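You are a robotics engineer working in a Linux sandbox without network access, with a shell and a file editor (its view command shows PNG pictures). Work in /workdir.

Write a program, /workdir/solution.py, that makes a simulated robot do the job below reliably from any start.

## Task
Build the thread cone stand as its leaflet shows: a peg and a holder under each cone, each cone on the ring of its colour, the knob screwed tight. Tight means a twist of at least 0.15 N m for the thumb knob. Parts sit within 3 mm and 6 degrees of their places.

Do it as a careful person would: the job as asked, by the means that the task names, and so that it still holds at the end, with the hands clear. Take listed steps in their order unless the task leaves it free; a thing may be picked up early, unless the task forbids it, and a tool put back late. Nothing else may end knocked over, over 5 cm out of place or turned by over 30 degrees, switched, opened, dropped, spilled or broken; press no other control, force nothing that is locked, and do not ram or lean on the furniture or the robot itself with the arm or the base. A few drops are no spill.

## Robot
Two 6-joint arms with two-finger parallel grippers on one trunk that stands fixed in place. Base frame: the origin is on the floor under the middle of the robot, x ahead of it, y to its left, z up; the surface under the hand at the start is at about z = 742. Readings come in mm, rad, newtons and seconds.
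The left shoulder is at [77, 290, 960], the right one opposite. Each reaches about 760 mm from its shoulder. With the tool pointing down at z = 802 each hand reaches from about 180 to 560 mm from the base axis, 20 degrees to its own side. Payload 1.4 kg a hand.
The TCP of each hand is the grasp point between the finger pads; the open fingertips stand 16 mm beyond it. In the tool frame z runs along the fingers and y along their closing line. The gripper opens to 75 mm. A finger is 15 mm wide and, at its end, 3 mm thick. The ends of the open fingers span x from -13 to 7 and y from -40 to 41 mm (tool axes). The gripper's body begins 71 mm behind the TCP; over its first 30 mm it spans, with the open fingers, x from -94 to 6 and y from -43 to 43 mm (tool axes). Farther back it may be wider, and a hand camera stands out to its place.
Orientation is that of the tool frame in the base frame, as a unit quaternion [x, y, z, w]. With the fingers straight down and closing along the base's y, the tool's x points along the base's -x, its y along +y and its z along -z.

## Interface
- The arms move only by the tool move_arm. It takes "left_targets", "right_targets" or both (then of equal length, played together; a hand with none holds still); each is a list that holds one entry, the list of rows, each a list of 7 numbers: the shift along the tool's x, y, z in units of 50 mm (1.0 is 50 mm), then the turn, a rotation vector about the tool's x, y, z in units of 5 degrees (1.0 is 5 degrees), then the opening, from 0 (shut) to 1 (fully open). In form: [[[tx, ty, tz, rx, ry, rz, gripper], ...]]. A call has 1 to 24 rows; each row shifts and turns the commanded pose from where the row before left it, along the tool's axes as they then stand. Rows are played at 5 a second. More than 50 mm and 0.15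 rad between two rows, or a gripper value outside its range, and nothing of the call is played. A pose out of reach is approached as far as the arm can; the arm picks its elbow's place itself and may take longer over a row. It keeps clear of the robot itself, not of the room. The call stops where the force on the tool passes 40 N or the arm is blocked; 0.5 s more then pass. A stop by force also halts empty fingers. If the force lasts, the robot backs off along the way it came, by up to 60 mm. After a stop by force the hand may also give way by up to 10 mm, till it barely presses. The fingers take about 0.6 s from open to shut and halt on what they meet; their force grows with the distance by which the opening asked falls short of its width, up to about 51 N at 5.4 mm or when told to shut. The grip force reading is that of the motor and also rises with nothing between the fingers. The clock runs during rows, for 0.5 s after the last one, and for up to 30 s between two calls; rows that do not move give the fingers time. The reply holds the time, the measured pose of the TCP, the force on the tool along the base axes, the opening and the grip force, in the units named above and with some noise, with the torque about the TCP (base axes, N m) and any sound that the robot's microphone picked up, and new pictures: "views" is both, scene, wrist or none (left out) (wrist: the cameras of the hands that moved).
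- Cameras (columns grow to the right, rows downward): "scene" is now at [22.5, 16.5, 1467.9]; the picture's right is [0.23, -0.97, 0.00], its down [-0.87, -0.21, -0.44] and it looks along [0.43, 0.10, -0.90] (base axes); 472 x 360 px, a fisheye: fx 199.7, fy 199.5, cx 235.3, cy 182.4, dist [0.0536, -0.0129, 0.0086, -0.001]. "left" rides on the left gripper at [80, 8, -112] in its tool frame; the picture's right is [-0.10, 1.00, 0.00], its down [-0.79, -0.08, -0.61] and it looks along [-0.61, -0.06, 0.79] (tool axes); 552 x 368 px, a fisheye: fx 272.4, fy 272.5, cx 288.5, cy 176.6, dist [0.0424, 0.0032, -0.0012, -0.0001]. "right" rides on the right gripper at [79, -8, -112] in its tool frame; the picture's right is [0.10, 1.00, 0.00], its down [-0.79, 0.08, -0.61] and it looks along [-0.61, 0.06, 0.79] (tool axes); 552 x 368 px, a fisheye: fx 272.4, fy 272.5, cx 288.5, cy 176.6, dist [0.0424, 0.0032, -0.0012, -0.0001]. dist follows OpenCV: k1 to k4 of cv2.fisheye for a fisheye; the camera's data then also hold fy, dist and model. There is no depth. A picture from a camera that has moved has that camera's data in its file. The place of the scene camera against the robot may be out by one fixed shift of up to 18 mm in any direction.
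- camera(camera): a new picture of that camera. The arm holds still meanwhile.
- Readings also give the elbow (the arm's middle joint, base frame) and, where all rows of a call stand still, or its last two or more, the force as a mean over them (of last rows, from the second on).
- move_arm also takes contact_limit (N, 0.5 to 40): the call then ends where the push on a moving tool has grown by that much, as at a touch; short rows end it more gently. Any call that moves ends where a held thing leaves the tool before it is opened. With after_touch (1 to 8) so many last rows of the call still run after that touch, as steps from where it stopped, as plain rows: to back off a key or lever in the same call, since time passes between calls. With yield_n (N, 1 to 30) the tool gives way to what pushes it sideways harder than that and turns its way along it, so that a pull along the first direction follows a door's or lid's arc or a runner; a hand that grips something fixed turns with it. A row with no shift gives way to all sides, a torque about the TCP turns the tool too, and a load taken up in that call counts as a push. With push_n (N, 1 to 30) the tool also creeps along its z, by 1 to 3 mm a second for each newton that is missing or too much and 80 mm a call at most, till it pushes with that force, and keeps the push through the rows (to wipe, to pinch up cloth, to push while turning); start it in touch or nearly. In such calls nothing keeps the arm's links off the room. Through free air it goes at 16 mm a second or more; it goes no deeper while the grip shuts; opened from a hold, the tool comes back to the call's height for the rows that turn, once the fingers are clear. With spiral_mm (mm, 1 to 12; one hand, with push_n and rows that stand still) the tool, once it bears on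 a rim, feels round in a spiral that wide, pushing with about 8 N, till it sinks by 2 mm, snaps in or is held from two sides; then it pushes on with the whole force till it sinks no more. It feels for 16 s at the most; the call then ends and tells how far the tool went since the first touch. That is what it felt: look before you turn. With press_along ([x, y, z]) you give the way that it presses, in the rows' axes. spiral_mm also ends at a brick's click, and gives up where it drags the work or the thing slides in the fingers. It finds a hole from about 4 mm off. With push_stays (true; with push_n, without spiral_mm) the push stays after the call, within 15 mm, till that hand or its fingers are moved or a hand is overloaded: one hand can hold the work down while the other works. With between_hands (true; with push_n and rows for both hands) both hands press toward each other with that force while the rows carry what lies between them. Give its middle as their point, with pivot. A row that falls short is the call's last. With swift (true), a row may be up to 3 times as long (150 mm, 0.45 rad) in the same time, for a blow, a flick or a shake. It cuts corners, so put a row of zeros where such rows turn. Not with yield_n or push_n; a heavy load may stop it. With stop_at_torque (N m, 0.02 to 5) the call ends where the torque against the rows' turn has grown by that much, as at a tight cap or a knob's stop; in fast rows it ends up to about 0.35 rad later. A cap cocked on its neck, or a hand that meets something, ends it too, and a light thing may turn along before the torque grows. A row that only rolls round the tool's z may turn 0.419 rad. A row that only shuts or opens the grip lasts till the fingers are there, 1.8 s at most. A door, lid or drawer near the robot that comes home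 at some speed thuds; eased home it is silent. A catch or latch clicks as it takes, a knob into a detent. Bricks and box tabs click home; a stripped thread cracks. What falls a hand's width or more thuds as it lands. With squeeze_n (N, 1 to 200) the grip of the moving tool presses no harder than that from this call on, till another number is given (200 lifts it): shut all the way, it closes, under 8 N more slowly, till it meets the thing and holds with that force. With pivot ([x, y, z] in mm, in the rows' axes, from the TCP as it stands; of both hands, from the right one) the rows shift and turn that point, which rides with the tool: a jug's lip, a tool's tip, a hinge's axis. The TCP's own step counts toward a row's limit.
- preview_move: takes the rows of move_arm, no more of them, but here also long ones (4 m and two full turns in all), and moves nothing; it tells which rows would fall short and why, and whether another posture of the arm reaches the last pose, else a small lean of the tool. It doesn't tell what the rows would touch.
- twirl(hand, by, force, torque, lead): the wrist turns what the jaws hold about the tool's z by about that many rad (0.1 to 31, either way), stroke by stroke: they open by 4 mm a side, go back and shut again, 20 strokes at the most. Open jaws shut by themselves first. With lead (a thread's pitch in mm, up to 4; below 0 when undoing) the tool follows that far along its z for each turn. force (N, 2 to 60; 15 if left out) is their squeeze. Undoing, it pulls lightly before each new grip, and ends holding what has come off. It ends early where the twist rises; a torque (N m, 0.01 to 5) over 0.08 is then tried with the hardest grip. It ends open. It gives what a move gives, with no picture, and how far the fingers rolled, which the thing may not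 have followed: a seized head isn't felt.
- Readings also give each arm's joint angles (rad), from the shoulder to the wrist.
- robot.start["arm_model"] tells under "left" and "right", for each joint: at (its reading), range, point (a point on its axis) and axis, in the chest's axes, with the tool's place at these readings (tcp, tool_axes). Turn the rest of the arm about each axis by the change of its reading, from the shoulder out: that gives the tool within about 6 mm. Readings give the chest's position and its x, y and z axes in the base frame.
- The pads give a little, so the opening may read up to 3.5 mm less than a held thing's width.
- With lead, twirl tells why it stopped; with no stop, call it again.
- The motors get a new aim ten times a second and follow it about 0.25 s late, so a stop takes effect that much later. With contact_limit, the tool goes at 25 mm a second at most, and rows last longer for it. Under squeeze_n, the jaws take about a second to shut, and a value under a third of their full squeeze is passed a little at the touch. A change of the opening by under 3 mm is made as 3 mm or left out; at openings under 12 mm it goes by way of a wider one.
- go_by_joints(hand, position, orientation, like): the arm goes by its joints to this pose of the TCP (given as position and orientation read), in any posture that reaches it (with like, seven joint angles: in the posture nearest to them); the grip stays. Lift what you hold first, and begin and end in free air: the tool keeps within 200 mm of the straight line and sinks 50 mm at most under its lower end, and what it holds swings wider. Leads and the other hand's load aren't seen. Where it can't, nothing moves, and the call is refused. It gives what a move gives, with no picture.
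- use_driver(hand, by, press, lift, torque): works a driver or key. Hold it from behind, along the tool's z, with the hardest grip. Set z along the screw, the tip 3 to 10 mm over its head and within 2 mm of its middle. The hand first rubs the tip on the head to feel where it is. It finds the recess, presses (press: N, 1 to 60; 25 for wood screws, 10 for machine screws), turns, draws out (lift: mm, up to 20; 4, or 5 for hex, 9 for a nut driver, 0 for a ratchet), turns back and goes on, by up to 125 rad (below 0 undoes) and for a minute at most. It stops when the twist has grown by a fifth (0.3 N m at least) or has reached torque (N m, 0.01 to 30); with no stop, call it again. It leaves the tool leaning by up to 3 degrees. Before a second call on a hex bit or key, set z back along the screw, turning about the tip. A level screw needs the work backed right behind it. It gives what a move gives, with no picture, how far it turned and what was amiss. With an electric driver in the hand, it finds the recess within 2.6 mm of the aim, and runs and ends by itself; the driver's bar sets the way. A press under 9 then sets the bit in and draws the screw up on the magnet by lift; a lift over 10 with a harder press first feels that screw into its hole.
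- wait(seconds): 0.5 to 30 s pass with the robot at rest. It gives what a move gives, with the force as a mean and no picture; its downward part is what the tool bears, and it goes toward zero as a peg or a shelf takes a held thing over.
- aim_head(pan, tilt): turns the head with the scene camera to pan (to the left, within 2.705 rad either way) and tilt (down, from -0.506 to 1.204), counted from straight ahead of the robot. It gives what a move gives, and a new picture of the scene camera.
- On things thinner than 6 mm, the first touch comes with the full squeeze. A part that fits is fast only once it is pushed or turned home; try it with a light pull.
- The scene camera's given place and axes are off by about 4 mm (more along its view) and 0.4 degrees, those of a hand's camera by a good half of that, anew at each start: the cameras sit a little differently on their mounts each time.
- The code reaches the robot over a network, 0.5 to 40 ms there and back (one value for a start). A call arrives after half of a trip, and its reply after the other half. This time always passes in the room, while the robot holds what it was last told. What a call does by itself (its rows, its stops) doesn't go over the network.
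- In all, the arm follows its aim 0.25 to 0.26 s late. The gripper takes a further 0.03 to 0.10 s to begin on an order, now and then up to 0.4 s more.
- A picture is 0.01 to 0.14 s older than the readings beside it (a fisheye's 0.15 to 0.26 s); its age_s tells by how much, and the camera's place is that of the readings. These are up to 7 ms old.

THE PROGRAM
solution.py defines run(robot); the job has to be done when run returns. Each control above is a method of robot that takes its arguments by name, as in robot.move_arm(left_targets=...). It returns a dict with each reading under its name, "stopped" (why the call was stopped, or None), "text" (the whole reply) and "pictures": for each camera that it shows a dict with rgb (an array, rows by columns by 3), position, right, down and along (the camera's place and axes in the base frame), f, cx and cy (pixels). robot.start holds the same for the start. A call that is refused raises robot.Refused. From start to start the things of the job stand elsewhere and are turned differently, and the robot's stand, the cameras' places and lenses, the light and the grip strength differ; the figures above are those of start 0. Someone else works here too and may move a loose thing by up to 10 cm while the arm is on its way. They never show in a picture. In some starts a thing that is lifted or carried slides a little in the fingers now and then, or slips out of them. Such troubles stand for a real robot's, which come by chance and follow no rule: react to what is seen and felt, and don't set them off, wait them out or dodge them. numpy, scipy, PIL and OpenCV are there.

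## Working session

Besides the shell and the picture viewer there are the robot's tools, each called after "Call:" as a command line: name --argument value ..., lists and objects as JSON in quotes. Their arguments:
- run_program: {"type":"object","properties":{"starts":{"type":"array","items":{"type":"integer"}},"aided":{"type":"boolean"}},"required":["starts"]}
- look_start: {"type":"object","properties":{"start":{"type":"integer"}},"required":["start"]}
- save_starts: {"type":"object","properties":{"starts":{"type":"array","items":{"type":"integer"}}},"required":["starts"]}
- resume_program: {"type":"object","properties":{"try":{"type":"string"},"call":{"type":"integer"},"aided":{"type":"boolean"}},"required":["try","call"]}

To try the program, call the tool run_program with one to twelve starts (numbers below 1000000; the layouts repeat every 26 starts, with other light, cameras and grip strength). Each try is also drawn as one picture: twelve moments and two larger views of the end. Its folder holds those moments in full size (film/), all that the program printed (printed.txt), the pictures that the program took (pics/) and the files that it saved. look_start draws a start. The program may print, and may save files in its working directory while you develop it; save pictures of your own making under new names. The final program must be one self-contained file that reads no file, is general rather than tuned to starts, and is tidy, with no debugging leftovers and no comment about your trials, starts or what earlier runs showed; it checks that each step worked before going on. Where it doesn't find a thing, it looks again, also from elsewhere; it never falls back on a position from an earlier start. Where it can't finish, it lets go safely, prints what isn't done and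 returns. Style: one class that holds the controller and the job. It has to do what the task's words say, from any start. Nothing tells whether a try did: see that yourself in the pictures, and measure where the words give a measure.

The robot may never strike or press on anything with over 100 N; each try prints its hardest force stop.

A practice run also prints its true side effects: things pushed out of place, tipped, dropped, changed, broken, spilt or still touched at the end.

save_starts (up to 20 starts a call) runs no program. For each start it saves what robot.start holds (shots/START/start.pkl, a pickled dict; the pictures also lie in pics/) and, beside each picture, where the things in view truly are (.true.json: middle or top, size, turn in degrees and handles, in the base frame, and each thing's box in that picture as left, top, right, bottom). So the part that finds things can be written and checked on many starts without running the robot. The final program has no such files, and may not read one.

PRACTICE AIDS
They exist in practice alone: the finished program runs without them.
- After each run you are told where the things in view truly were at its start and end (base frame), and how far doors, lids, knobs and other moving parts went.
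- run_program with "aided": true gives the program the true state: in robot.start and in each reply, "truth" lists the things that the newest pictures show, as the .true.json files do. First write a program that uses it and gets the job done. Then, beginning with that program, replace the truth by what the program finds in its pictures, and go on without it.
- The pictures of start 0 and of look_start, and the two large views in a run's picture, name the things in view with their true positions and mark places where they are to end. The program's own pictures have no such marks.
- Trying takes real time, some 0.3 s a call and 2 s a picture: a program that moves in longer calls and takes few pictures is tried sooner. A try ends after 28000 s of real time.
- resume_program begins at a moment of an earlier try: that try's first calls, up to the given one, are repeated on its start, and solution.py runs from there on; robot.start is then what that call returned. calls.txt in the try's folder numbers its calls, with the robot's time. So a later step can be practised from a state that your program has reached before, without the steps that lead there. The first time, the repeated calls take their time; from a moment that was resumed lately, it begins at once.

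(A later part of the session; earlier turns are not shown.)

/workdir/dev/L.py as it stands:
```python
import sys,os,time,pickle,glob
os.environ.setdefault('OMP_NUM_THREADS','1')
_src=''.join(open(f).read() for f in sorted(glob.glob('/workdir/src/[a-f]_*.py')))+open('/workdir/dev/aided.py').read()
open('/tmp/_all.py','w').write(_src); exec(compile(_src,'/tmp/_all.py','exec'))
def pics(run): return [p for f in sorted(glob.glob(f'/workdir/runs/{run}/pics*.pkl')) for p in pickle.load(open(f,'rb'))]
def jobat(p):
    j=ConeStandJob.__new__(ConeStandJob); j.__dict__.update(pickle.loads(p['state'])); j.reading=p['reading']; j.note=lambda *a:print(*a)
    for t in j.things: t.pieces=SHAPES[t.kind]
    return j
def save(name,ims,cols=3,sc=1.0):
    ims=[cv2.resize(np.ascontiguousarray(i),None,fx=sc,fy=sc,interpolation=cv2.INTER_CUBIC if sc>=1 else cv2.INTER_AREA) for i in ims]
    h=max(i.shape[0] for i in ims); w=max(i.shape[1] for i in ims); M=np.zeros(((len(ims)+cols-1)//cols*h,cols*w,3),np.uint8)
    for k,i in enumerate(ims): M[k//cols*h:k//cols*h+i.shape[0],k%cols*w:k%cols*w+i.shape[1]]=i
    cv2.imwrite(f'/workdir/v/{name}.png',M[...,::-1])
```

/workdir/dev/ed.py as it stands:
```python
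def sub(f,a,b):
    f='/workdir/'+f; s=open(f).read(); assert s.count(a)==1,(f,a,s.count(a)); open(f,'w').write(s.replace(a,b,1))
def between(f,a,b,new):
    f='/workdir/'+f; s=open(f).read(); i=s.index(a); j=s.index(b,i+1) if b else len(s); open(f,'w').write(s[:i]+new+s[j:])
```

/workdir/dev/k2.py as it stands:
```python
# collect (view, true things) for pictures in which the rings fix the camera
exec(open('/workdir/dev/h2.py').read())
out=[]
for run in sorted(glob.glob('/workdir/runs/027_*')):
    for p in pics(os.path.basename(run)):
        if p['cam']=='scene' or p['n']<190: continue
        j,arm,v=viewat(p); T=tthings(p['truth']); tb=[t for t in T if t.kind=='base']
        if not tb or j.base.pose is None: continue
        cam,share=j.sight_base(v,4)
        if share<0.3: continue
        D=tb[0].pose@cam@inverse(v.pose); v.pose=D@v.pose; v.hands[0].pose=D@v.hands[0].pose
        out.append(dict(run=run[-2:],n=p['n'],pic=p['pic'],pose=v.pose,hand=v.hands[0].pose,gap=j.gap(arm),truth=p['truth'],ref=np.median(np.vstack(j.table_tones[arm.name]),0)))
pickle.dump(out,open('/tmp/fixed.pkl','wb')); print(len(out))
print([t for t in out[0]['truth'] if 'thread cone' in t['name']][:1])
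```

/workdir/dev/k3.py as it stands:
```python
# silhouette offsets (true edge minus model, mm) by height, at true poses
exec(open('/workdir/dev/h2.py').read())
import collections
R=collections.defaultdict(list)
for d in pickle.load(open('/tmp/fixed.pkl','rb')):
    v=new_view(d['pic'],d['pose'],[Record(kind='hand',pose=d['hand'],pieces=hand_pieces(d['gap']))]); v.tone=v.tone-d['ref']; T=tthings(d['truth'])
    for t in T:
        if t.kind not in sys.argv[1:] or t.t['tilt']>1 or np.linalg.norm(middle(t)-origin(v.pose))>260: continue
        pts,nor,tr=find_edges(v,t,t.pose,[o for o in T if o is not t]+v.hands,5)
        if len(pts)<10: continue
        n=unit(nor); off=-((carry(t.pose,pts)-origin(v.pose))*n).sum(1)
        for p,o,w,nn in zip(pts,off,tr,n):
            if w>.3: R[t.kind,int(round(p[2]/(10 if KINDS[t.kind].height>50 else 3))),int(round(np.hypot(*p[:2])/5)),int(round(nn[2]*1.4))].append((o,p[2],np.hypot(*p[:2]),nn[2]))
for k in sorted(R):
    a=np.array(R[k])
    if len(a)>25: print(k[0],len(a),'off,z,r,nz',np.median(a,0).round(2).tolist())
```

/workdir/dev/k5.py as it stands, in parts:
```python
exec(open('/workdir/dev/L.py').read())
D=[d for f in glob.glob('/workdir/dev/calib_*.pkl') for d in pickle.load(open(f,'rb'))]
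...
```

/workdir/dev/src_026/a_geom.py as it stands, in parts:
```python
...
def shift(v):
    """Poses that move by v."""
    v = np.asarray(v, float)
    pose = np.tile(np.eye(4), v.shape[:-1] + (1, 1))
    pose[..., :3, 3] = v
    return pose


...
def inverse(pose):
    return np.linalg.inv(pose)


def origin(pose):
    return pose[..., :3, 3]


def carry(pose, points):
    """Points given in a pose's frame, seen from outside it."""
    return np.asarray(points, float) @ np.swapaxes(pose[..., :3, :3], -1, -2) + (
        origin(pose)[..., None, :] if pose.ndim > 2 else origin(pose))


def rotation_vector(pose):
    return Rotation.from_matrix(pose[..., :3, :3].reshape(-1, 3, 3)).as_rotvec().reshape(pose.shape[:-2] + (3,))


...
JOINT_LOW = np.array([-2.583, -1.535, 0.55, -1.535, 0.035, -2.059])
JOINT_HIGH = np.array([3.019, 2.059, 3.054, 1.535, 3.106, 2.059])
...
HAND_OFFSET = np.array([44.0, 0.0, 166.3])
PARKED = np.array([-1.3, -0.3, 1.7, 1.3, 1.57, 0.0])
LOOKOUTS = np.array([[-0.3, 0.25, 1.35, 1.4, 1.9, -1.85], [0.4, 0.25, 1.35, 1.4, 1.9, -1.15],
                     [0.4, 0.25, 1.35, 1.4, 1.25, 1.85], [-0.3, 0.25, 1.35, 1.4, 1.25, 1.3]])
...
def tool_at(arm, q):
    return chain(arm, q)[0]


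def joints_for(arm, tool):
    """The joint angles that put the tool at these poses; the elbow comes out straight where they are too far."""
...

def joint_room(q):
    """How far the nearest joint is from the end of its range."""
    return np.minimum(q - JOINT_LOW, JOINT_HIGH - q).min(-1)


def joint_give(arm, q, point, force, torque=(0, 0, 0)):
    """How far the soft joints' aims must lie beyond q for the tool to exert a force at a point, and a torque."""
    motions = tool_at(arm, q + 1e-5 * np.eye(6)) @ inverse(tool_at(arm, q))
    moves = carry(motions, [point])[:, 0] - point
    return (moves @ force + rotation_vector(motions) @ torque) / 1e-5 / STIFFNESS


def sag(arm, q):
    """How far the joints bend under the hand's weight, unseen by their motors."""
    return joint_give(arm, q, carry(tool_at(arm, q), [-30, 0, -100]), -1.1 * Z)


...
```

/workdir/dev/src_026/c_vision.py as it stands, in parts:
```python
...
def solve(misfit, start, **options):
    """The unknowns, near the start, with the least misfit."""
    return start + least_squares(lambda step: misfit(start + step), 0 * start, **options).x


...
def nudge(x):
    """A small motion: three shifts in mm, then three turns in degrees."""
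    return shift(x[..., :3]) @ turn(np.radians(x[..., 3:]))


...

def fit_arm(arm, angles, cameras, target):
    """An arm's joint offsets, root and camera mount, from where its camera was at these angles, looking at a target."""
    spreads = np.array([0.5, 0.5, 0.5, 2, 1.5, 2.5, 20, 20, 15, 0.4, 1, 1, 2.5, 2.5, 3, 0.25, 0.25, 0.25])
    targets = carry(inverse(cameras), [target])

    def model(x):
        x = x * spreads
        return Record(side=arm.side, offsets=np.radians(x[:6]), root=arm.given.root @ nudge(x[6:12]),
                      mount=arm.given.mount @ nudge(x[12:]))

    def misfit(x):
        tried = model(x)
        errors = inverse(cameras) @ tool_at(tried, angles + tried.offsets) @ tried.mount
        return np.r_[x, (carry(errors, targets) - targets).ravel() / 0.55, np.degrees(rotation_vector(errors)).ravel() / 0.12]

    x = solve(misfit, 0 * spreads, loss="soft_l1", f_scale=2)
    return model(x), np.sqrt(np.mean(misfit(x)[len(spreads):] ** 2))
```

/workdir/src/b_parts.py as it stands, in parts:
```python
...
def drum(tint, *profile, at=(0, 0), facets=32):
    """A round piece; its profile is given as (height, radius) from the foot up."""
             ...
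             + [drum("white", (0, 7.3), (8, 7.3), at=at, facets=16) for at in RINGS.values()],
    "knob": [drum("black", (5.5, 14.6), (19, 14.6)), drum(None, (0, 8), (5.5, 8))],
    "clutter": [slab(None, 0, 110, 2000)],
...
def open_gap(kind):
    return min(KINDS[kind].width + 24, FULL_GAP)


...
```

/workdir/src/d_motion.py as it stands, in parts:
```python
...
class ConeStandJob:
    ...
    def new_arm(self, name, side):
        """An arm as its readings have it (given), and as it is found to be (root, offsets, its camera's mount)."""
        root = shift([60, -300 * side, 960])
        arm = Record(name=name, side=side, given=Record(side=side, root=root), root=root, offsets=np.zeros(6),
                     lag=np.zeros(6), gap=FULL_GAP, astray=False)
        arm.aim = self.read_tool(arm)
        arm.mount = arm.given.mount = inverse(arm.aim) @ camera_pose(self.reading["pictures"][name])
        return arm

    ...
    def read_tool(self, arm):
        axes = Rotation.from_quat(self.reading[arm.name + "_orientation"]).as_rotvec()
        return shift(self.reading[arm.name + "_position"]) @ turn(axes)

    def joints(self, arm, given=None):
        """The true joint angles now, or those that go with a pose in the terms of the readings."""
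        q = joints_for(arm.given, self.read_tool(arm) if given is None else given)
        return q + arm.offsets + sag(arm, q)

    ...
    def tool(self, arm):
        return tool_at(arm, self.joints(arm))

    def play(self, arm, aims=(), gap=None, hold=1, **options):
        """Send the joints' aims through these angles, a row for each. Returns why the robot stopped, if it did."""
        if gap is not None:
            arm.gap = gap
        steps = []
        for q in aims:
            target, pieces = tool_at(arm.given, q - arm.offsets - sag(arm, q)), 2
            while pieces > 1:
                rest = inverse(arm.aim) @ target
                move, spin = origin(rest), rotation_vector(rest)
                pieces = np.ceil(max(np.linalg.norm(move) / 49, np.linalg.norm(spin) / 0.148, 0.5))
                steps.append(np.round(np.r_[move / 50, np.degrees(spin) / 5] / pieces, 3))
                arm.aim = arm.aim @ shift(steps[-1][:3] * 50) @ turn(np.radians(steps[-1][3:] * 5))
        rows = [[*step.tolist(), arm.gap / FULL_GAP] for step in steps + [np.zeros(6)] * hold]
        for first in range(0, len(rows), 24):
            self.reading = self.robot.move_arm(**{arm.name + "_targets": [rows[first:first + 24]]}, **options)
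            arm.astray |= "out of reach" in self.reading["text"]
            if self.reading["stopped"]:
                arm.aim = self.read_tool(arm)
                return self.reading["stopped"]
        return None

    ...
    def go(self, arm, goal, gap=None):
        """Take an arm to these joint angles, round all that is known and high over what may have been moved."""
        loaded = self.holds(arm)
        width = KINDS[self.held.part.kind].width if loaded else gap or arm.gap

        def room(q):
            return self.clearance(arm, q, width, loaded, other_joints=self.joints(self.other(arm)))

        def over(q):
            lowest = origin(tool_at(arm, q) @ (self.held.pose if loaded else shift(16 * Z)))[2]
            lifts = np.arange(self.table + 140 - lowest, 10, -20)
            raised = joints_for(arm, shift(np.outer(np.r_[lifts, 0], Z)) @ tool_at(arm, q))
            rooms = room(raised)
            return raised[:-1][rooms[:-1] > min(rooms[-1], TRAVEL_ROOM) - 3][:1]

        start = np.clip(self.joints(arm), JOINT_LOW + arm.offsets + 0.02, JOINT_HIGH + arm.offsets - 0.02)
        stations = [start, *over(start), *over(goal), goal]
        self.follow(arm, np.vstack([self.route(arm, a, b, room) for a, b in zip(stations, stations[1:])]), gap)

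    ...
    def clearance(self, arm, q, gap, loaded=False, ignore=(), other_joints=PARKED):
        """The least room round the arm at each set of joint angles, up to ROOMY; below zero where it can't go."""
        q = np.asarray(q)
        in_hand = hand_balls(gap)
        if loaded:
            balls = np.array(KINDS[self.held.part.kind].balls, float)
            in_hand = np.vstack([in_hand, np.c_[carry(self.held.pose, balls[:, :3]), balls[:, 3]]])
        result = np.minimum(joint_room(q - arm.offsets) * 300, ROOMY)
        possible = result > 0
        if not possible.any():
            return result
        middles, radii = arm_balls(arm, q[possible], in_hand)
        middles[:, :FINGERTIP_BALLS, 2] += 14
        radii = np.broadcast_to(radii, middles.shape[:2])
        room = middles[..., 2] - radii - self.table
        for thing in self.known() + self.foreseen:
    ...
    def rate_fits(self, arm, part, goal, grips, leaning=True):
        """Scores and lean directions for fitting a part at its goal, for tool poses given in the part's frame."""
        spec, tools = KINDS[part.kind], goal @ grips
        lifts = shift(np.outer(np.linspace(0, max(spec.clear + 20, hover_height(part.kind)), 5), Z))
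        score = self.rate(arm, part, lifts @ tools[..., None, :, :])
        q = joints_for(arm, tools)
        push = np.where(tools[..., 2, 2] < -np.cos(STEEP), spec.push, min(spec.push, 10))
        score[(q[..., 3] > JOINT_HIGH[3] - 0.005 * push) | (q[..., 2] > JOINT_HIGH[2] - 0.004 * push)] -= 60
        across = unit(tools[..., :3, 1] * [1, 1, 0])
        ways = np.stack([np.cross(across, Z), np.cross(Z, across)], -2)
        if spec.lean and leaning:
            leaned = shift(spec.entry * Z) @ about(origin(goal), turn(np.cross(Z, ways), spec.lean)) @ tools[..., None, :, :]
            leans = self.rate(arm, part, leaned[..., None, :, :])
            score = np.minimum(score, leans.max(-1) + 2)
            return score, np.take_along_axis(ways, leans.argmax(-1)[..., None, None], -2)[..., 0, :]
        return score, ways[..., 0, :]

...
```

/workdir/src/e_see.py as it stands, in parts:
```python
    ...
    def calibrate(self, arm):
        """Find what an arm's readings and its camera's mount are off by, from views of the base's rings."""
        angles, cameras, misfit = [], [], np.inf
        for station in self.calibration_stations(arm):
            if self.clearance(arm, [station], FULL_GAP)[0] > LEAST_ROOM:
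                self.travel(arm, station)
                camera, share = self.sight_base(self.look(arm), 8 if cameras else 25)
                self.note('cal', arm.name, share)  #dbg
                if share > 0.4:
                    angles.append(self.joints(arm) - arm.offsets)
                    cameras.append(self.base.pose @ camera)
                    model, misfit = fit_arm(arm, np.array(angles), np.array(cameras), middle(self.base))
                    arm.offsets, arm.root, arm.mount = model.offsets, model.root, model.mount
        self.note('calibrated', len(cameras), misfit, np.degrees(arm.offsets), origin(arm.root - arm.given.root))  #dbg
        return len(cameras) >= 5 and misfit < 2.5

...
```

```bash
cd /workdir; cat > /tmp/e.py <<'E'
import sys; sys.path.insert(0,'/workdir/dev')
from ed import *
A='src/a_geom.py'; B='src/b_parts.py'; F='src/f_job.py'; S='src/e_see.py'; V='src/c_vision.py'; M='src/d_motion.py'
between(A,'def joint_room(q):','def joint_give','''def misread(arm, q):
    """How far the joints lie from their readings: by their offsets, and by a small step that shifts the tool."""
    step = (joints_for(arm, shift(0.01 * arm.drift) @ tool_at(arm, q)) - q) / 0.01
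    return arm.offsets + step / np.maximum(np.abs(step).max(-1, keepdims=True) / 0.13, 1)


def joint_room(arm, q):
    """How far the nearest joint, or its reading, is from the end of its range."""
    both = np.array([q, q - misread(arm, q)])
    return np.minimum(both - JOINT_LOW, JOINT_HIGH - both).min((0, -1))


''')
sub(A,'PARKED = ','POINTING_DOWN = np.array([0.0, 0.3, 1.5, 1.34, 1.57, 0.0])\nPARKED = ')
between(A,'LOOKOUTS =','FULL_GAP','''LOOKOUTS = np.array([[-0.3, 0.25, 1.38, 1.37, 1.9, -1.85], [0.4, 0.25, 1.38, 1.37, 1.9, -1.15],
                     [0.4, 0.25, 1.38, 1.37, 1.25, 1.85], [-0.3, 0.25, 1.38, 1.37, 1.25, 1.3]])
''')
between(V,'def fit_arm(',None,'''def fit_arm(arm, readings, cameras, target):
    """What an arm's readings are off by, from where its camera was at these joint readings, looking at a target."""
    spreads = np.array([0.5, 0.5, 0.5, 3, 1.5, 2.5, 15, 15, 15, 0.3, 1, 0.7, 2.5, 2.5, 3, 0.25, 0.25, 0.25, 3, 3, 3])
    targets, bent = carry(inverse(cameras), [target]), np.array([q + sag(arm, q) for q in readings])

    def model(x):
        x = x * spreads
        offsets = np.radians(x[:6])
        undone = origin(tool_at(arm, POINTING_DOWN) - tool_at(arm, POINTING_DOWN + offsets))
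        return Record(side=arm.side, offsets=offsets, drift=undone + x[18:], root=arm.given.root @ nudge(x[6:12]),
                      mount=arm.given.mount @ nudge(x[12:18]))

    def misfit(x):
        tried = model(x)
        errors = inverse(cameras) @ tool_at(tried, bent + misread(tried, readings)) @ tried.mount
        return np.r_[x, (carry(errors, targets) - targets).ravel() / 0.55, np.degrees(rotation_vector(errors)).ravel() / 0.12]

    x = solve(misfit, 0 * spreads, loss="soft_l1", f_scale=2)
    return model(x), np.sqrt(np.mean(misfit(x)[len(spreads):] ** 2))
''')
sub(A,"return joint_give(arm, q, carry(tool_at(arm, q), [-30, 0, -100]), -1.1 * Z)","return joint_give(arm, q, carry(tool_at(arm, q), [-30, 0, -100]), -Z) * [0, 1.6, 0.6, 0.7, 1.1, 1.1]")
sub(M,"(root, offsets, its camera's mount)","(root, offsets, drift, camera mount)")
sub(M,"                     lag=np.zeros(6), gap","                     drift=np.zeros(3), lag=np.zeros(6), gap")
sub(M,"return q + arm.offsets + sag(arm, q)","return q + misread(arm, q) + sag(arm, q)")
sub(M,"""            target, pieces = tool_at(arm.given, q - arm.offsets - sag(arm, q)), 2
""","""            unbent = read = q - sag(arm, q)
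            for _ in range(5):
                read = unbent - misread(arm, read)
            target, pieces = tool_at(arm.given, read), 2
""")
sub(M,"start = np.clip(self.joints(arm), JOINT_LOW + arm.offsets + 0.02, JOINT_HIGH + arm.offsets - 0.02)","""off = misread(arm, self.joints(arm))
        start = np.clip(self.joints(arm), JOINT_LOW + np.maximum(off, 0) + 0.02, JOINT_HIGH + np.minimum(off, 0) - 0.02)""")
sub(M,"joint_room(q - arm.offsets) * 300","joint_room(arm, q) * 300")
sub(M,"score[(q[..., 3] > JOINT_HIGH[3] - 0.005 * push) | (q[..., 2] > JOINT_HIGH[2] - 0.004 * push)] -= 60","score[joint_room(arm, q + push[..., None] * [0, 0, 0.004, 0.005, 0, 0]) < 0] -= 60")
sub(S,"angles.append(self.joints(arm) - arm.offsets)","angles.append(joints_for(arm.given, self.read_tool(arm)))")
sub(S,"arm.offsets, arm.root, arm.mount = model.offsets, model.root, model.mount","vars(arm).update(vars(model))")
sub('dev/L.py',"    for t in j.things: t.pieces","    for a in j.arms: a.drift=getattr(a,'drift',np.zeros(3))\n    for t in j.things: t.pieces")
sub(B,'[drum("black", (5.5, 14.6), (19, 14.6)), drum(None, (0, 8), (5.5, 8))]','[drum("black", (3.5, 14.6), (17, 14.6), (19, 10)), drum(None, (0, 8), (3.5, 8))]')
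E
python /tmp/e.py; cp /tmp/fixed.pkl /tmp/fixed27.pkl; sed "s/027_/029_/; s/<190/<60/" dev/k2.py > /tmp/k2.py; python /tmp/k2.py | head -1; python dev/k3.py knob cross | cut -c1-60; cat dev/plan.py
```

```text
20
cross 161 off,z,r,nz [-0.42, 0.0, 14.76, -0.41]
cross 115 off,z,r,nz [0.29, 0.0, 14.76, -0.35]
cross 69 off,z,r,nz [0.29, 0.0, 21.29, -0.49]
cross 98 off,z,r,nz [1.17, 0.0, 20.11, -0.18]
cross 108 off,z,r,nz [-0.36, 0.0, 25.31, -0.57]
cross 39 off,z,r,nz [-0.71, 0.0, 25.31, -0.03]
cross 72 off,z,r,nz [-0.34, 0.0, 30.37, -0.57]
cross 26 off,z,r,nz [-0.74, 0.0, 30.37, -0.03]
cross 105 off,z,r,nz [-0.37, 0.0, 35.44, -0.57]
cross 39 off,z,r,nz [-0.72, 0.0, 35.44, -0.03]
cross 68 off,z,r,nz [-0.39, 0.0, 40.52, -0.57]
cross 26 off,z,r,nz [-0.75, 0.0, 40.52, -0.03]
cross 67 off,z,r,nz [-0.36, 0.0, 43.57, -0.57]
cross 27 off,z,r,nz [-0.65, 0.0, 45.61, -0.04]
cross 97 off,z,r,nz [-0.42, 0.0, 49.68, -0.57]
cross 44 off,z,r,nz [-0.69, 0.0, 49.68, -0.04]
cross 64 off,z,r,nz [-0.44, 0.0, 54.77, -0.57]
cross 36 off,z,r,nz [-0.68, 0.0, 55.79, -0.04]
cross 99 off,z,r,nz [-0.31, 0.0, 59.87, -0.57]
cross 73 off,z,r,nz [-0.66, 0.0, 59.87, -0.03]
cross 67 off,z,r,nz [-0.23, 0.0, 65.99, -0.56]
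cross 58 off,z,r,nz [-0.46, 0.0, 65.99, -0.03]
cross 198 off,z,r,nz [0.19, 0.0, 69.19, -0.61]
cross 39 off,z,r,nz [-0.27, 0.0, 71.77, -0.24]
cross 99 off,z,r,nz [0.31, 0.0, 74.58, -0.49]
cross 87 off,z,r,nz [0.04, 0.0, 73.9, -0.2]
cross 84 off,z,r,nz [0.47, 0.0, 78.87, -0.08]
cross 28 off,z,r,nz [-0.45, 3.0, 73.9, -0.0]
cross 32 off,z,r,nz [0.02, 3.0, 78.87, 0.0]
cross 34 off,z,r,nz [-0.01, 6.0, 20.29, 0.01]
cross 35 off,z,r,nz [-0.38, 6.0, 21.29, 0.61]
cross 39 off,z,r,nz [0.31, 6.0, 25.31, 0.09]
cross 98 off,z,r,nz [-0.47, 6.0, 25.31, 0.61]
cross 26 off,z,r,nz [0.32, 6.0, 30.37, 0.09]
cross 70 off,z,r,nz [-0.45, 6.0, 30.37, 0.61]
cross 39 off,z,r,nz [0.45, 6.0, 35.44, 0.09]
cross 108 off,z,r,nz [-0.49, 6.0, 35.44, 0.61]
cross 26 off,z,r,nz [0.47, 6.0, 40.52, 0.09]
cross 72 off,z,r,nz [-0.58, 6.0, 40.52, 0.61]
cross 29 off,z,r,nz [0.32, 6.0, 45.61, 0.09]
cross 71 off,z,r,nz [-0.41, 6.0, 43.57, 0.61]
cross 57 off,z,r,nz [0.42, 6.0, 49.68, 0.09]
cross 100 off,z,r,nz [-0.45, 6.0, 49.68, 0.61]
cross 50 off,z,r,nz [0.48, 6.0, 55.79, 0.09]
cross 65 off,z,r,nz [-0.41, 6.0, 53.75, 0.61]
cross 67 off,z,r,nz [0.45, 6.0, 59.87, 0.09]
cross 96 off,z,r,nz [-0.48, 6.0, 59.87, 0.61]
cross 26 off,z,r,nz [0.43, 6.0, 64.97, 0.1]
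cross 64 off,z,r,nz [-0.55, 6.0, 64.97, 0.61]
cross 29 off,z,r,nz [-0.24, 7.0, 68.57, -0.0]
cross 56 off,z,r,nz [0.26, 6.0, 73.9, 0.0]
cross 64 off,z,r,nz [0.4, 6.0, 78.87, 0.0]
cross 126 off,z,r,nz [0.06, 8.0, 69.19, 0.21]
cross 72 off,z,r,nz [-0.23, 8.0, 70.44, 0.49]
cross 50 off,z,r,nz [0.08, 8.0, 75.26, 0.25]
cross 160 off,z,r,nz [-0.39, 8.0, 75.95, 0.63]
cross 77 off,z,r,nz [0.24, 8.0, 79.96, 0.15]
cross 320 off,z,r,nz [-0.45, 8.0, 79.96, 0.67]
cross 39 off,z,r,nz [-0.24, 13.0, 19.66, -0.0]
cross 32 off,z,r,nz [-0.18, 15.0, 19.66, -0.0]
cross 42 off,z,r,nz [-0.79, 18.0, 15.54, 0.65]
cross 51 off,z,r,nz [-0.0, 17.0, 19.66, 0.0]
cross 63 off,z,r,nz [-0.44, 18.0, 17.68, 0.6]
knob 227 off,z,r,nz [0.09, 3.5, 14.55, -0.54]
knob 139 off,z,r,nz [0.45, 3.5, 14.55, -0.15]
knob 52 off,z,r,nz [0.37, 9.29, 14.6, 0.0]
knob 26 off,z,r,nz [0.17, 12.18, 14.6, 0.0]
knob 52 off,z,r,nz [0.08, 15.07, 14.6, 0.0]
knob 110 off,z,r,nz [-0.15, 17.0, 14.55, 0.18]
knob 348 off,z,r,nz [-0.27, 17.0, 14.55, 0.66]
exec(open('/workdir/dev/V.py').read())
if len(sys.argv)>2: exec(sys.argv[2])
class P(ConeStandJob):
    def note(s,*a):
        if a[0]=='=====': s.o.append(f"{a[1].split()[-1][:2]}{a[2][0].upper()}{a[3]:.0f}")
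        if a[0]=='===== FINISH': s.o.append(f'F{a[2][0].upper()}{a[3]:.0f}/{a[4]:.0f}')
        if a[0]=='RELAY': s.o.append(f"RELAY-{a[1][:3]}")
    def pick(s,arm,part,grip):
        lifts = shift(np.outer(np.linspace(0, hover_height(part.kind), 4), Z))
        r=s.clearance(arm,joints_for(arm,lifts@part.pose@grip),open_gap(part.kind),ignore=[part]).min()
        if r<15: s.o[-1]+=f"({r:.0f})"
        s.held=Record(arm=arm,part=part,pose=inverse(grip))
    def fit(s,seat):
        s.held.part.seat=seat; s.held.part.home=not(s.held.part.kind=='knob' or s.held.part.kind=='peg' and s.held.pose[2,2]>-.8); s.set_base(s.base.pose); s.held=None
    def hover_over(s,arm,part,grip): part.home=True; raise KeyError
    def finish(s,part):
        try: ConeStandJob.finish(s,part)
        except KeyError: pass
    def set_down(s,spot): s.held.part.pose=spot; s.held=None
def mk(n,cls=P):
    st=pickle.load(open(f'/workdir/shots/{n}/start.pkl','rb')); j=cls(Record(start=st)); j.o=[]
    T=tthings(laythings(n)); j.base=[t for t in T if t.kind=='base'][0]; j.table=j.base.pose[2,3]
    if not any(t.kind=='rack' for t in T): T.append(new_thing('rack',[t for t in T if t.kind=='mast'][0].pose@shift([-100,0,-6])))
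    j.rack=[t for t in T if t.kind=='rack'][0]
    j.things=[j.trunk]+T; return j
if 'plan' in sys.argv[0]:
 for n in eval(sys.argv[1]):
    j=mk(n)
    try:
        k=0
        while j.undone() and k<50: j.next_step(); k+=1
    except RuntimeError as e: j.o.append(str(e))
    print(n,*j.o,flush=True)
```

```bash
cd /workdir; ls; wc -l src/*; cat src/a_geom.py src/b_parts.py
```

```text
dev
pics
runs
shots
solution.py
src
start0
v
  163 src/a_geom.py
  193 src/b_parts.py
  316 src/c_vision.py
  291 src/d_motion.py
  247 src/e_see.py
  381 src/f_job.py
 1591 total
"""Build the thread cone stand in its leaflet's order: pegs, mast, holders, cones, cross, knob.

Lengths are in mm, angles in rad, forces in N. A pose is a 4 x 4 matrix in the robot's base frame; a part's own
frame has its origin in the middle of its foot and z along its axis.
"""
from types import SimpleNamespace as Record

import cv2
import numpy as np
from scipy.ndimage import uniform_filter1d
from scipy.optimize import least_squares, linear_sum_assignment
from scipy.sparse.csgraph import dijkstra
from scipy.spatial import ConvexHull
from scipy.spatial.transform import Rotation

X, Y, Z = np.eye(3)


# ---------------------------------------------------------------------------------------------------- geometry

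def unit(v):
    return v / np.maximum(np.linalg.norm(v, axis=-1, keepdims=True), 1e-9)


def shift(v):
    """Poses that move by v."""
    v = np.asarray(v, float)
    pose = np.tile(np.eye(4), v.shape[:-1] + (1, 1))
    pose[..., :3, 3] = v
    return pose


def turn(axis, angle=1.0):
    """Poses that turn by the rotation vectors angle * axis."""
    v = np.asarray(angle, float)[..., None] * axis
    pose = shift(0 * v)
    pose[..., :3, :3] = Rotation.from_rotvec(v.reshape(-1, 3)).as_matrix().reshape(v.shape + (3,))
    return pose


def inverse(pose):
    return np.linalg.inv(pose)


def origin(pose):
    return pose[..., :3, 3]


def carry(pose, points):
    """Points given in a pose's frame, seen from outside it."""
    return np.asarray(points, float) @ np.swapaxes(pose[..., :3, :3], -1, -2) + (
        origin(pose)[..., None, :] if pose.ndim > 2 else origin(pose))


def rotation_vector(pose):
    return Rotation.from_matrix(pose[..., :3, :3].reshape(-1, 3, 3)).as_rotvec().reshape(pose.shape[:-2] + (3,))


def about(point, motion):
    """A motion whose turning takes place about the point."""
    return shift(point) @ motion @ shift(-np.asarray(point))


def heading(pose):
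    return np.arctan2(pose[1, 0], pose[0, 0])


# ---------------------------------------------------------------------------------------------------- the robot

JOINT_LOW = np.array([-2.583, -1.535, 0.55, -1.535, 0.035, -2.059])
JOINT_HIGH = np.array([3.019, 2.059, 3.054, 1.535, 3.106, 2.059])
STIFFNESS = np.array([80, 80, 80, 10, 10, 10]) * 1e3  # of the joints, N mm per rad
FLEX = 0.06  # how much more a joint gives under a load than its motor shows
UPPER_ARM, FOREARM, FOREARM_BEND, WRIST_LINK = 264.0, 252.25, 0.2402, 74.0
HAND_OFFSET = np.array([44.0, 0.0, 166.3])
POINTING_DOWN = np.array([0.0, 0.3, 1.5, 1.34, 1.57, 0.0])
PARKED = np.array([-1.3, -0.3, 1.7, 1.3, 1.57, 0.0])
LOOKOUTS = np.array([[-0.3, 0.25, 1.38, 1.37, 1.9, -1.85], [0.4, 0.25, 1.38, 1.37, 1.9, -1.15],
                     [0.4, 0.25, 1.38, 1.37, 1.25, 1.85], [-0.3, 0.25, 1.38, 1.37, 1.25, 1.3]])
FULL_GAP = 75.0


def chain(arm, q):
    """The tool's pose, and the middles of shoulder, elbow, wrist and swivel, at the joint angles q."""
    side, q = arm.side, np.asarray(q, float)
    yaw, pitch = side * q[..., 0], q[..., 1] + q[..., 2] + q[..., 3]
    outward = np.stack([np.cos(yaw), np.sin(yaw), 0 * yaw], -1)
    points = [20 * outward]
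    for length, angle in ((UPPER_ARM, q[..., 1]), (FOREARM, q[..., 1] + q[..., 2] - FOREARM_BEND),
                          (WRIST_LINK, pitch)):
        points.append(points[-1] + length * (outward * np.sin(angle)[..., None] + Z * np.cos(angle)[..., None]))
    axes = turn(Z, yaw) @ turn(Y, pitch) @ turn(X, side * (q[..., 4] - np.pi / 2)) @ turn(Z, side * q[..., 5])
    return arm.root @ shift(points[-1]) @ axes @ shift(HAND_OFFSET), [carry(arm.root, point) for point in points]


def tool_at(arm, q):
    return chain(arm, q)[0]


def joints_for(arm, tool):
    """The joint angles that put the tool at these poses; the elbow comes out straight where they are too far."""
    side, tool = arm.side, inverse(arm.root) @ tool
    swivel = origin(tool @ shift(-HAND_OFFSET))
    yaw = np.arctan2(swivel[..., 1], swivel[..., 0])
    axes = turn(Z, -yaw) @ tool
    pitch = np.arctan2(axes[..., 0, 2], axes[..., 2, 2]) % (2 * np.pi)
    out = np.hypot(swivel[..., 0], swivel[..., 1]) - 20 - WRIST_LINK * np.sin(pitch)
    up = swivel[..., 2] - WRIST_LINK * np.cos(pitch)
    bend = np.arccos(np.clip((out ** 2 + up ** 2 - UPPER_ARM ** 2 - FOREARM ** 2) / (2 * UPPER_ARM * FOREARM), -1, 1))
    lift = np.arctan2(out, up) - np.arctan2(FOREARM * np.sin(bend), UPPER_ARM + FOREARM * np.cos(bend))
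    return np.stack([side * yaw, lift, bend + FOREARM_BEND, pitch - lift - bend - FOREARM_BEND,
                     np.pi / 2 + side * np.arcsin(np.clip(-axes[..., 1, 2], -1, 1)),
                     side * np.arctan2(axes[..., 1, 0], axes[..., 1, 1])], -1)


def misread(arm, q):
    """How far the joints lie from their readings: by their offsets, and by a small step that shifts the tool."""
    step = (joints_for(arm, shift(0.01 * arm.drift) @ tool_at(arm, q)) - q) / 0.01
    return arm.offsets + step / np.maximum(np.abs(step).max(-1, keepdims=True) / 0.13, 1)


def joint_room(arm, q):
    """How far the nearest joint, or its reading, is from the end of its range."""
    both = np.array([q, q - misread(arm, q)])
    return np.minimum(both - JOINT_LOW, JOINT_HIGH - both).min((0, -1))


def joint_give(arm, q, point, force, torque=(0, 0, 0)):
    """How far the soft joints' aims must lie beyond q for the tool to exert a force at a point, and a torque."""
    motions = tool_at(arm, q + 1e-5 * np.eye(6)) @ inverse(tool_at(arm, q))
    moves = carry(motions, [point])[:, 0] - point
    return (moves @ force + rotation_vector(motions) @ torque) / 1e-5 / STIFFNESS


def sag(arm, q):
    """How far the joints bend under the hand's weight, unseen by their motors."""
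    return joint_give(arm, q, carry(tool_at(arm, q), [-30, 0, -100]), -Z) * [0, 1.6, 0.6, 0.7, 1.1, 1.1]


def hand_balls(gap):
    """Balls (x, y, z, radius) that fill the hand, in the tool's frame. The fingertips come first."""
    balls = []
    for z, radius, xs in ((13, 3, (-3, 4)), (4, 4.5, (-11, -4, 3)), (-8, 6, (-21, -10, 1)), (-21, 8, (-31, -16, -1)),
                          (-36, 10.5, (-48, -26, -4)), (-52, 13, (-83, -57, -31, -6))):
        balls += [(x, side * (gap / 2 + radius), z, radius) for x in xs for side in (-1, 1)]
    balls += [(x, y, -78, 16) for x in (-80, -56, -32, -8) for y in (-28, 0, 28)]
    balls += [(-44, 0, z, 32) for z in (-105, -135, -165)]
    balls += [(x, 0, -122, 9) for x in (-4, 14, 32, 50, 66)] + [(87, 0, -121, 24)]
    return np.array(balls, float)


FINGERTIP_BALLS = 10


def arm_balls(arm, q, in_hand):
    """Middles and radii of balls that fill hand and arm at the joint angles q; those of the hand come first."""
    tool, (shoulder, elbow, wrist, swivel) = chain(arm, q)
    motor = unit(np.cross(swivel - wrist, np.cross(Z, shoulder - origin(arm.root))))
    links = [(swivel + 60 * motor, 36), (swivel, 36), (wrist, 42)]
    links += [(wrist + share * (elbow - wrist), 48) for share in (0.25, 0.5, 0.75, 1)]
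    links += [(elbow + share * (shoulder - elbow), 50) for share in (0.3, 0.6, 1)]
    middles = np.concatenate([carry(tool, in_hand[:, :3]), np.stack([middle for middle, _ in links], -2)], -2)
    return middles, np.r_[in_hand[:, 3], [radius for _, radius in links]]


# ---------------------------------------------------------------------------------------------------- the things

def solid(tint, frame, half, corners, slope=None):
    """A convex piece of a thing: its faces and edges for the cameras, its half sizes for keeping clear."""
    corners = carry(frame, corners)
    hull = ConvexHull(corners)
    edges = np.array([[*np.delete(hull.simplices[a], k), a, b] for a, others in enumerate(hull.neighbors)
                      for k, b in enumerate(others) if a < b and hull.equations[a, :3] @ hull.equations[b, :3] < 0.9999])
    return Record(tint=tint, frame=frame, half=np.array(half), slope=slope, corners=corners, ends=corners[edges[:, :2]],
                  sides=hull.equations[edges[:, 2:]], faces=np.unique(hull.equations.round(5), axis=0))


def drum(tint, *profile, at=(0, 0), facets=32):
    """A round piece; its profile is given as (height, radius) from the foot up."""
    heights, radii = np.transpose(profile)
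    middle, ring = (heights[0] + heights[-1]) / 2, turn(Z, np.arange(facets) * 2 * np.pi / facets)[:, :3, 0]
    corners = np.vstack([radius * ring + (height - middle) * Z for height, radius in profile])
    slope = (np.diff(radii) / np.diff(heights))[np.diff(heights).argmax()]
    radius = (radii - slope * (heights - middle)).max()
    return solid(tint, shift([*at, middle]), [radius, radius, heights[-1] - middle], corners, slope)


def slab(tint, low, high, length, width=None, angle=0.0, at=(0, 0), lean=0.0):
    half = np.array([length, width or length, high - low]) / 2
    corners = np.array([(x, y, z) for x in (-1, 1) for y in (-1, 1) for z in (-1, 1)]) * half
    return solid(tint, shift([*at, low + half[2]]) @ turn(Z, angle) @ turn(Y, lean), half, corners)


def edge_marks(pieces):
    """Short steps along all edges of a shape: middle, step, the two faces that meet there, and the piece's number."""
    spacing = np.ptp(pieces[0].corners, axis=0).max() ** 0.5 / 2.5
    marks = []
    for number, piece in enumerate(pieces):
        for (a, b), sides in zip(piece.ends, piece.sides):
            count = int(np.linalg.norm(b - a) / spacing) + 1 if piece.tint else 0
            marks += [(a + (k + 0.5) * (b - a) / count, (b - a) / count, sides, number) for k in range(count)]
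    return [np.array(values) for values in zip(*marks)]


def distance(piece, points):
    """How far points, given in a piece's own frame, lie outside it."""
    beyond = np.abs(points) - piece.half
    if piece.slope is not None:
        radius = piece.half[0] + piece.slope * np.clip(points[..., 2], -piece.half[2], piece.half[2])
        beyond = np.stack([np.hypot(points[..., 0], points[..., 1]) - radius, beyond[..., 2]], -1)
    return np.linalg.norm(np.maximum(beyond, 0), axis=-1) + np.minimum(beyond.max(-1), 0)


RINGS = {"blue": (-52, 52), "green": (52, 52), "red": (-52, -52), "yellow": (52, -52)}
RING_RADIUS, BASE_TOP = 33.62, 26.0
RACK_SLOTS, RACK_FLOOR = (-100, -50, 0, 50, 100), 6.0
PEG_FOOT, MAST_FOOT, MAST_SHOULDER, TENON_TOP, MAST_LENGTH = 8.0, 8.0, 185.0, 202.0, 212.0

SHAPES = {
    "base": [slab("wood", 0, BASE_TOP, 200)],
    "rack": [slab("brown", 0, 26, 255, 70)],
    "leaflet": [slab("white", -17, 282, 4, 420, at=(-25, 0), lean=0.49)],
    "peg": [drum("wood", (0, 5), (95, 5))],
    "mast": [slab("wood", 0, MAST_SHOULDER, 18), slab("wood", MAST_SHOULDER, TENON_TOP, 12),
             drum(None, (TENON_TOP, 3), (MAST_LENGTH, 3))],
    "holder": [drum("white", (0, 21.6), (8, 21.7), (28, 18.8))],
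    "cone": [drum("thread", (7.8, 28.0), (11, 28.9), (94, 20.3), (103.5, 18)), drum("white", (103.5, 12.2), (114, 10.6))],
    "cross": [slab("black", 0, 18, 27.8)]
             + [slab("black", 0, 6, 47, 8, np.arctan2(y, x), at=(0.59 * x, 0.59 * y)) for x, y in RINGS.values()]
             + [drum("white", (0, 7.3), (8, 7.3), at=at, facets=16) for at in RINGS.values()],
    "knob": [drum("black", (3.5, 14.6), (17, 14.6), (19, 10)), drum(None, (0, 8), (3.5, 8))],
    "clutter": [slab(None, 0, 110, 2000)],
    "trunk": [slab(None, 810, 850, 250, 880, at=(38, 0)), drum(None, (860, 40), (1520, 40), at=(-35, 0))],
}
EDGE_MARKS = {kind: edge_marks(pieces) for kind, pieces in SHAPES.items()}
SHOULDER = drum(None, (-100, 72), (45, 72))


def hand_pieces(gap):
    """The fingers and the gripper's body as its own camera sees them, in the tool's frame."""
    levels = [(16, (-4, 6), 2), (-22, (-38, 7), 14), (-58, (-95, 7), 30)]
    fingers = [np.array([(x, side * (gap / 2 + y), z) for z, xs, thick in levels for x in xs for y in (0, thick)], float)
               for side in (-1, 1)]
    return [solid(None, np.eye(4), 0, corners) for corners in fingers] + [slab(None, -140, -60, 100, 80, at=(-44, 0))]


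def column(radius, low, high, count):
    return [(0, 0, z, radius) for z in np.linspace(low, high, count)]


# For each kind of part:
#   height, width  its length, and its width where it is gripped
#   sides          how many ways round it can be gripped and set down (a round part counts as many)
#   rests          the angles, in degrees from upright, at which it can lie on a table
#   grip           the height on its axis that is gripped, and how far beyond the TCP the fingers touch it
#   squeeze        the grip force
#   onto           the fitted part that it is aimed at, where that can stand a little off its place
#   foot           its foot's height in the finished stand
#   entry          how far above that place it meets what it goes into or onto
#   clear          how far above that place it is free of all that
#   lean, drag     the lean with which its rim is hooked in, and the way it is then drawn along the lean
#   wobble         how far what takes it can be drawn along with it
#   sink           how far it sinks below its entry at the least, once it is in
#   push           the force that sends it home
#   balls          balls that fill it, for keeping it clear while it is carried
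KINDS = {
    "peg": Record(height=95, width=10, sides=24, rests=[90], grip=(73, 0), squeeze=200,
                  onto=None, foot=PEG_FOOT, entry=18, clear=18, lean=0.22, drag=5.5, wobble=0, sink=8, push=30,
                  balls=column(6, 6, 89, 9)),
    "mast": Record(height=212, width=18, sides=4, rests=[90], grip=(160, 0), squeeze=200,
                   onto=None, foot=MAST_FOOT, entry=18, clear=18, lean=0.12, drag=5.0, wobble=0, sink=8, push=15,
                   balls=column(13, 12, 200, 12)),
    "holder": Record(height=28, width=42, sides=24, rests=[0, 94], grip=(16.5, 6), squeeze=200,
                     onto="peg", foot=BASE_TOP, entry=77, clear=77, lean=0.22, drag=-3.0, wobble=4, sink=8, push=10,
                     balls=column(24, 16, 16, 1)),
    "cone": Record(height=114, width=43, sides=24, rests=[0, 94], grip=(85, 0), squeeze=20,
                   onto=None, foot=BASE_TOP, entry=28, clear=77, lean=0.0, drag=0.0, wobble=4, sink=8, push=10,
                   balls=column(33, 22, 22, 1) + column(28, 50, 90, 3)),
    "cross": Record(height=18, width=28, sides=4, rests=[0, 180], grip=(16, 8), squeeze=200,
                    onto="mast", foot=MAST_FOOT + MAST_SHOULDER, entry=17, clear=27, lean=0.12, drag=-0.5, wobble=6, sink=8, push=10,
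                    balls=column(16, 12, 12, 1) + [(x * k, y * k, 9, 9) for x, y in RINGS.values() for k in (0.4, 0.6, 0.8, 1)]),
    "knob": Record(height=19, width=30, sides=24, rests=[0, 90, 180], grip=(13, 8), squeeze=200,
                   onto="cross", foot=MAST_FOOT + MAST_SHOULDER + 18, entry=9, clear=9, lean=0.22, drag=-2.5, wobble=6, sink=1.3, push=5,
                   balls=column(16, 12, 12, 1)),
}
STIFF, TIGHT = 0.11, 0.33  # readings of the twist, in N m: the knob has come down; it is tight for all the joints' friction
LIGHT_GRIP = 10  # with this the fingers slip round the knob when it has come down
MOST_MISHAPS = 5
TILTS = np.radians([-20, -10, 0, 10, 20, 30, 35, 40, 45, 50, 60])
STEEP = 0.6  # a tool that tilts by more than this can't push hard
DRAGS = [0.8, 1.2, 1.6, 2.0, 2.2, 2.2, 2.2, 2.2]
NEAR_MISSES = [(0, 0), (-2, 0), (0, 1.5), (0, -1.5), (3, 0), (-5, 0), (0, 3), (0, -3)]  # along the drag, and across it
ROOMY, TRAVEL_ROOM, LEAST_ROOM = 30.0, 22.0, 5.0


def on_table(points, margin=0):
    """Whether the points lie over the part of the table that the arms can work on."""
    return (np.abs(points[..., 0] - 460) < 340 + margin) & (np.abs(points[..., 1]) < 640 + margin)


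def open_gap(kind):
    return min(KINDS[kind].width + 24, FULL_GAP)


def hover_height(kind):
    """How far the hand rises from its grip till the fingertips are well over the part's top."""
    spec = KINDS[kind]
    return spec.height - spec.grip[0] - spec.grip[1] + 40


def grip_poses(kind, tilts):
    """The tool's poses in a part's frame, for each tilt against the part's axis and each way round."""
    spec = KINDS[kind]
    rounds = turn(Z, np.arange(spec.sides) * 2 * np.pi / spec.sides)
    return rounds @ (shift(spec.grip[0] * Z) @ turn(Y, np.pi - tilts) @ shift(-spec.grip[1] * Z))[:, None]


def stroke(possible):
    """The first and the number of the longest run of possible ways round, going clockwise."""
    runs = [np.argmin(np.r_[np.roll(possible[::-1], first + 1), False]) for first in range(len(possible))]
    return np.argmax(runs), max(runs)


def new_thing(kind, pose=None, colour=None):
    """The pose is None while a thing is missing. A part that is started has a seat, and stands proud of it till home."""
    return Record(kind=kind, colour=colour, pieces=SHAPES[kind], pose=pose, seat=None, proud=0.0, home=False, tries=0)


def corners(thing):
    return np.vstack([piece.corners for piece in thing.pieces] + [0 * Z])


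def middle(thing):
    return carry(thing.pose, (corners(thing).min(0) + corners(thing).max(0)) / 2)


def leeway(thing):
    """How far off a first guess of a thing's place may be."""
    return np.ptp(thing.pieces[0].corners, axis=0).max() ** 0.5


def room_at(points, things):
    """How far the points lie outside the nearest of the things."""
    return np.min([distance(piece, carry(inverse(thing.pose @ piece.frame), points))
                   for thing in things for piece in thing.pieces], 0)


def resting_poses(thing, fallen):
    """The ways in which a thing can rest on a floor, with its middle over the origin."""
    for tip in KINDS[thing.kind].rests if fallen else [0]:
        points = carry(turn(Y, np.radians(tip)), corners(thing))
        yield shift(-np.r_[(points.min(0) + points.max(0))[:2] / 2, points[:, 2].min()]) @ turn(Y, np.radians(tip))


def name(part):
    return f"{part.colour} cone" if part.colour else part.kind
```

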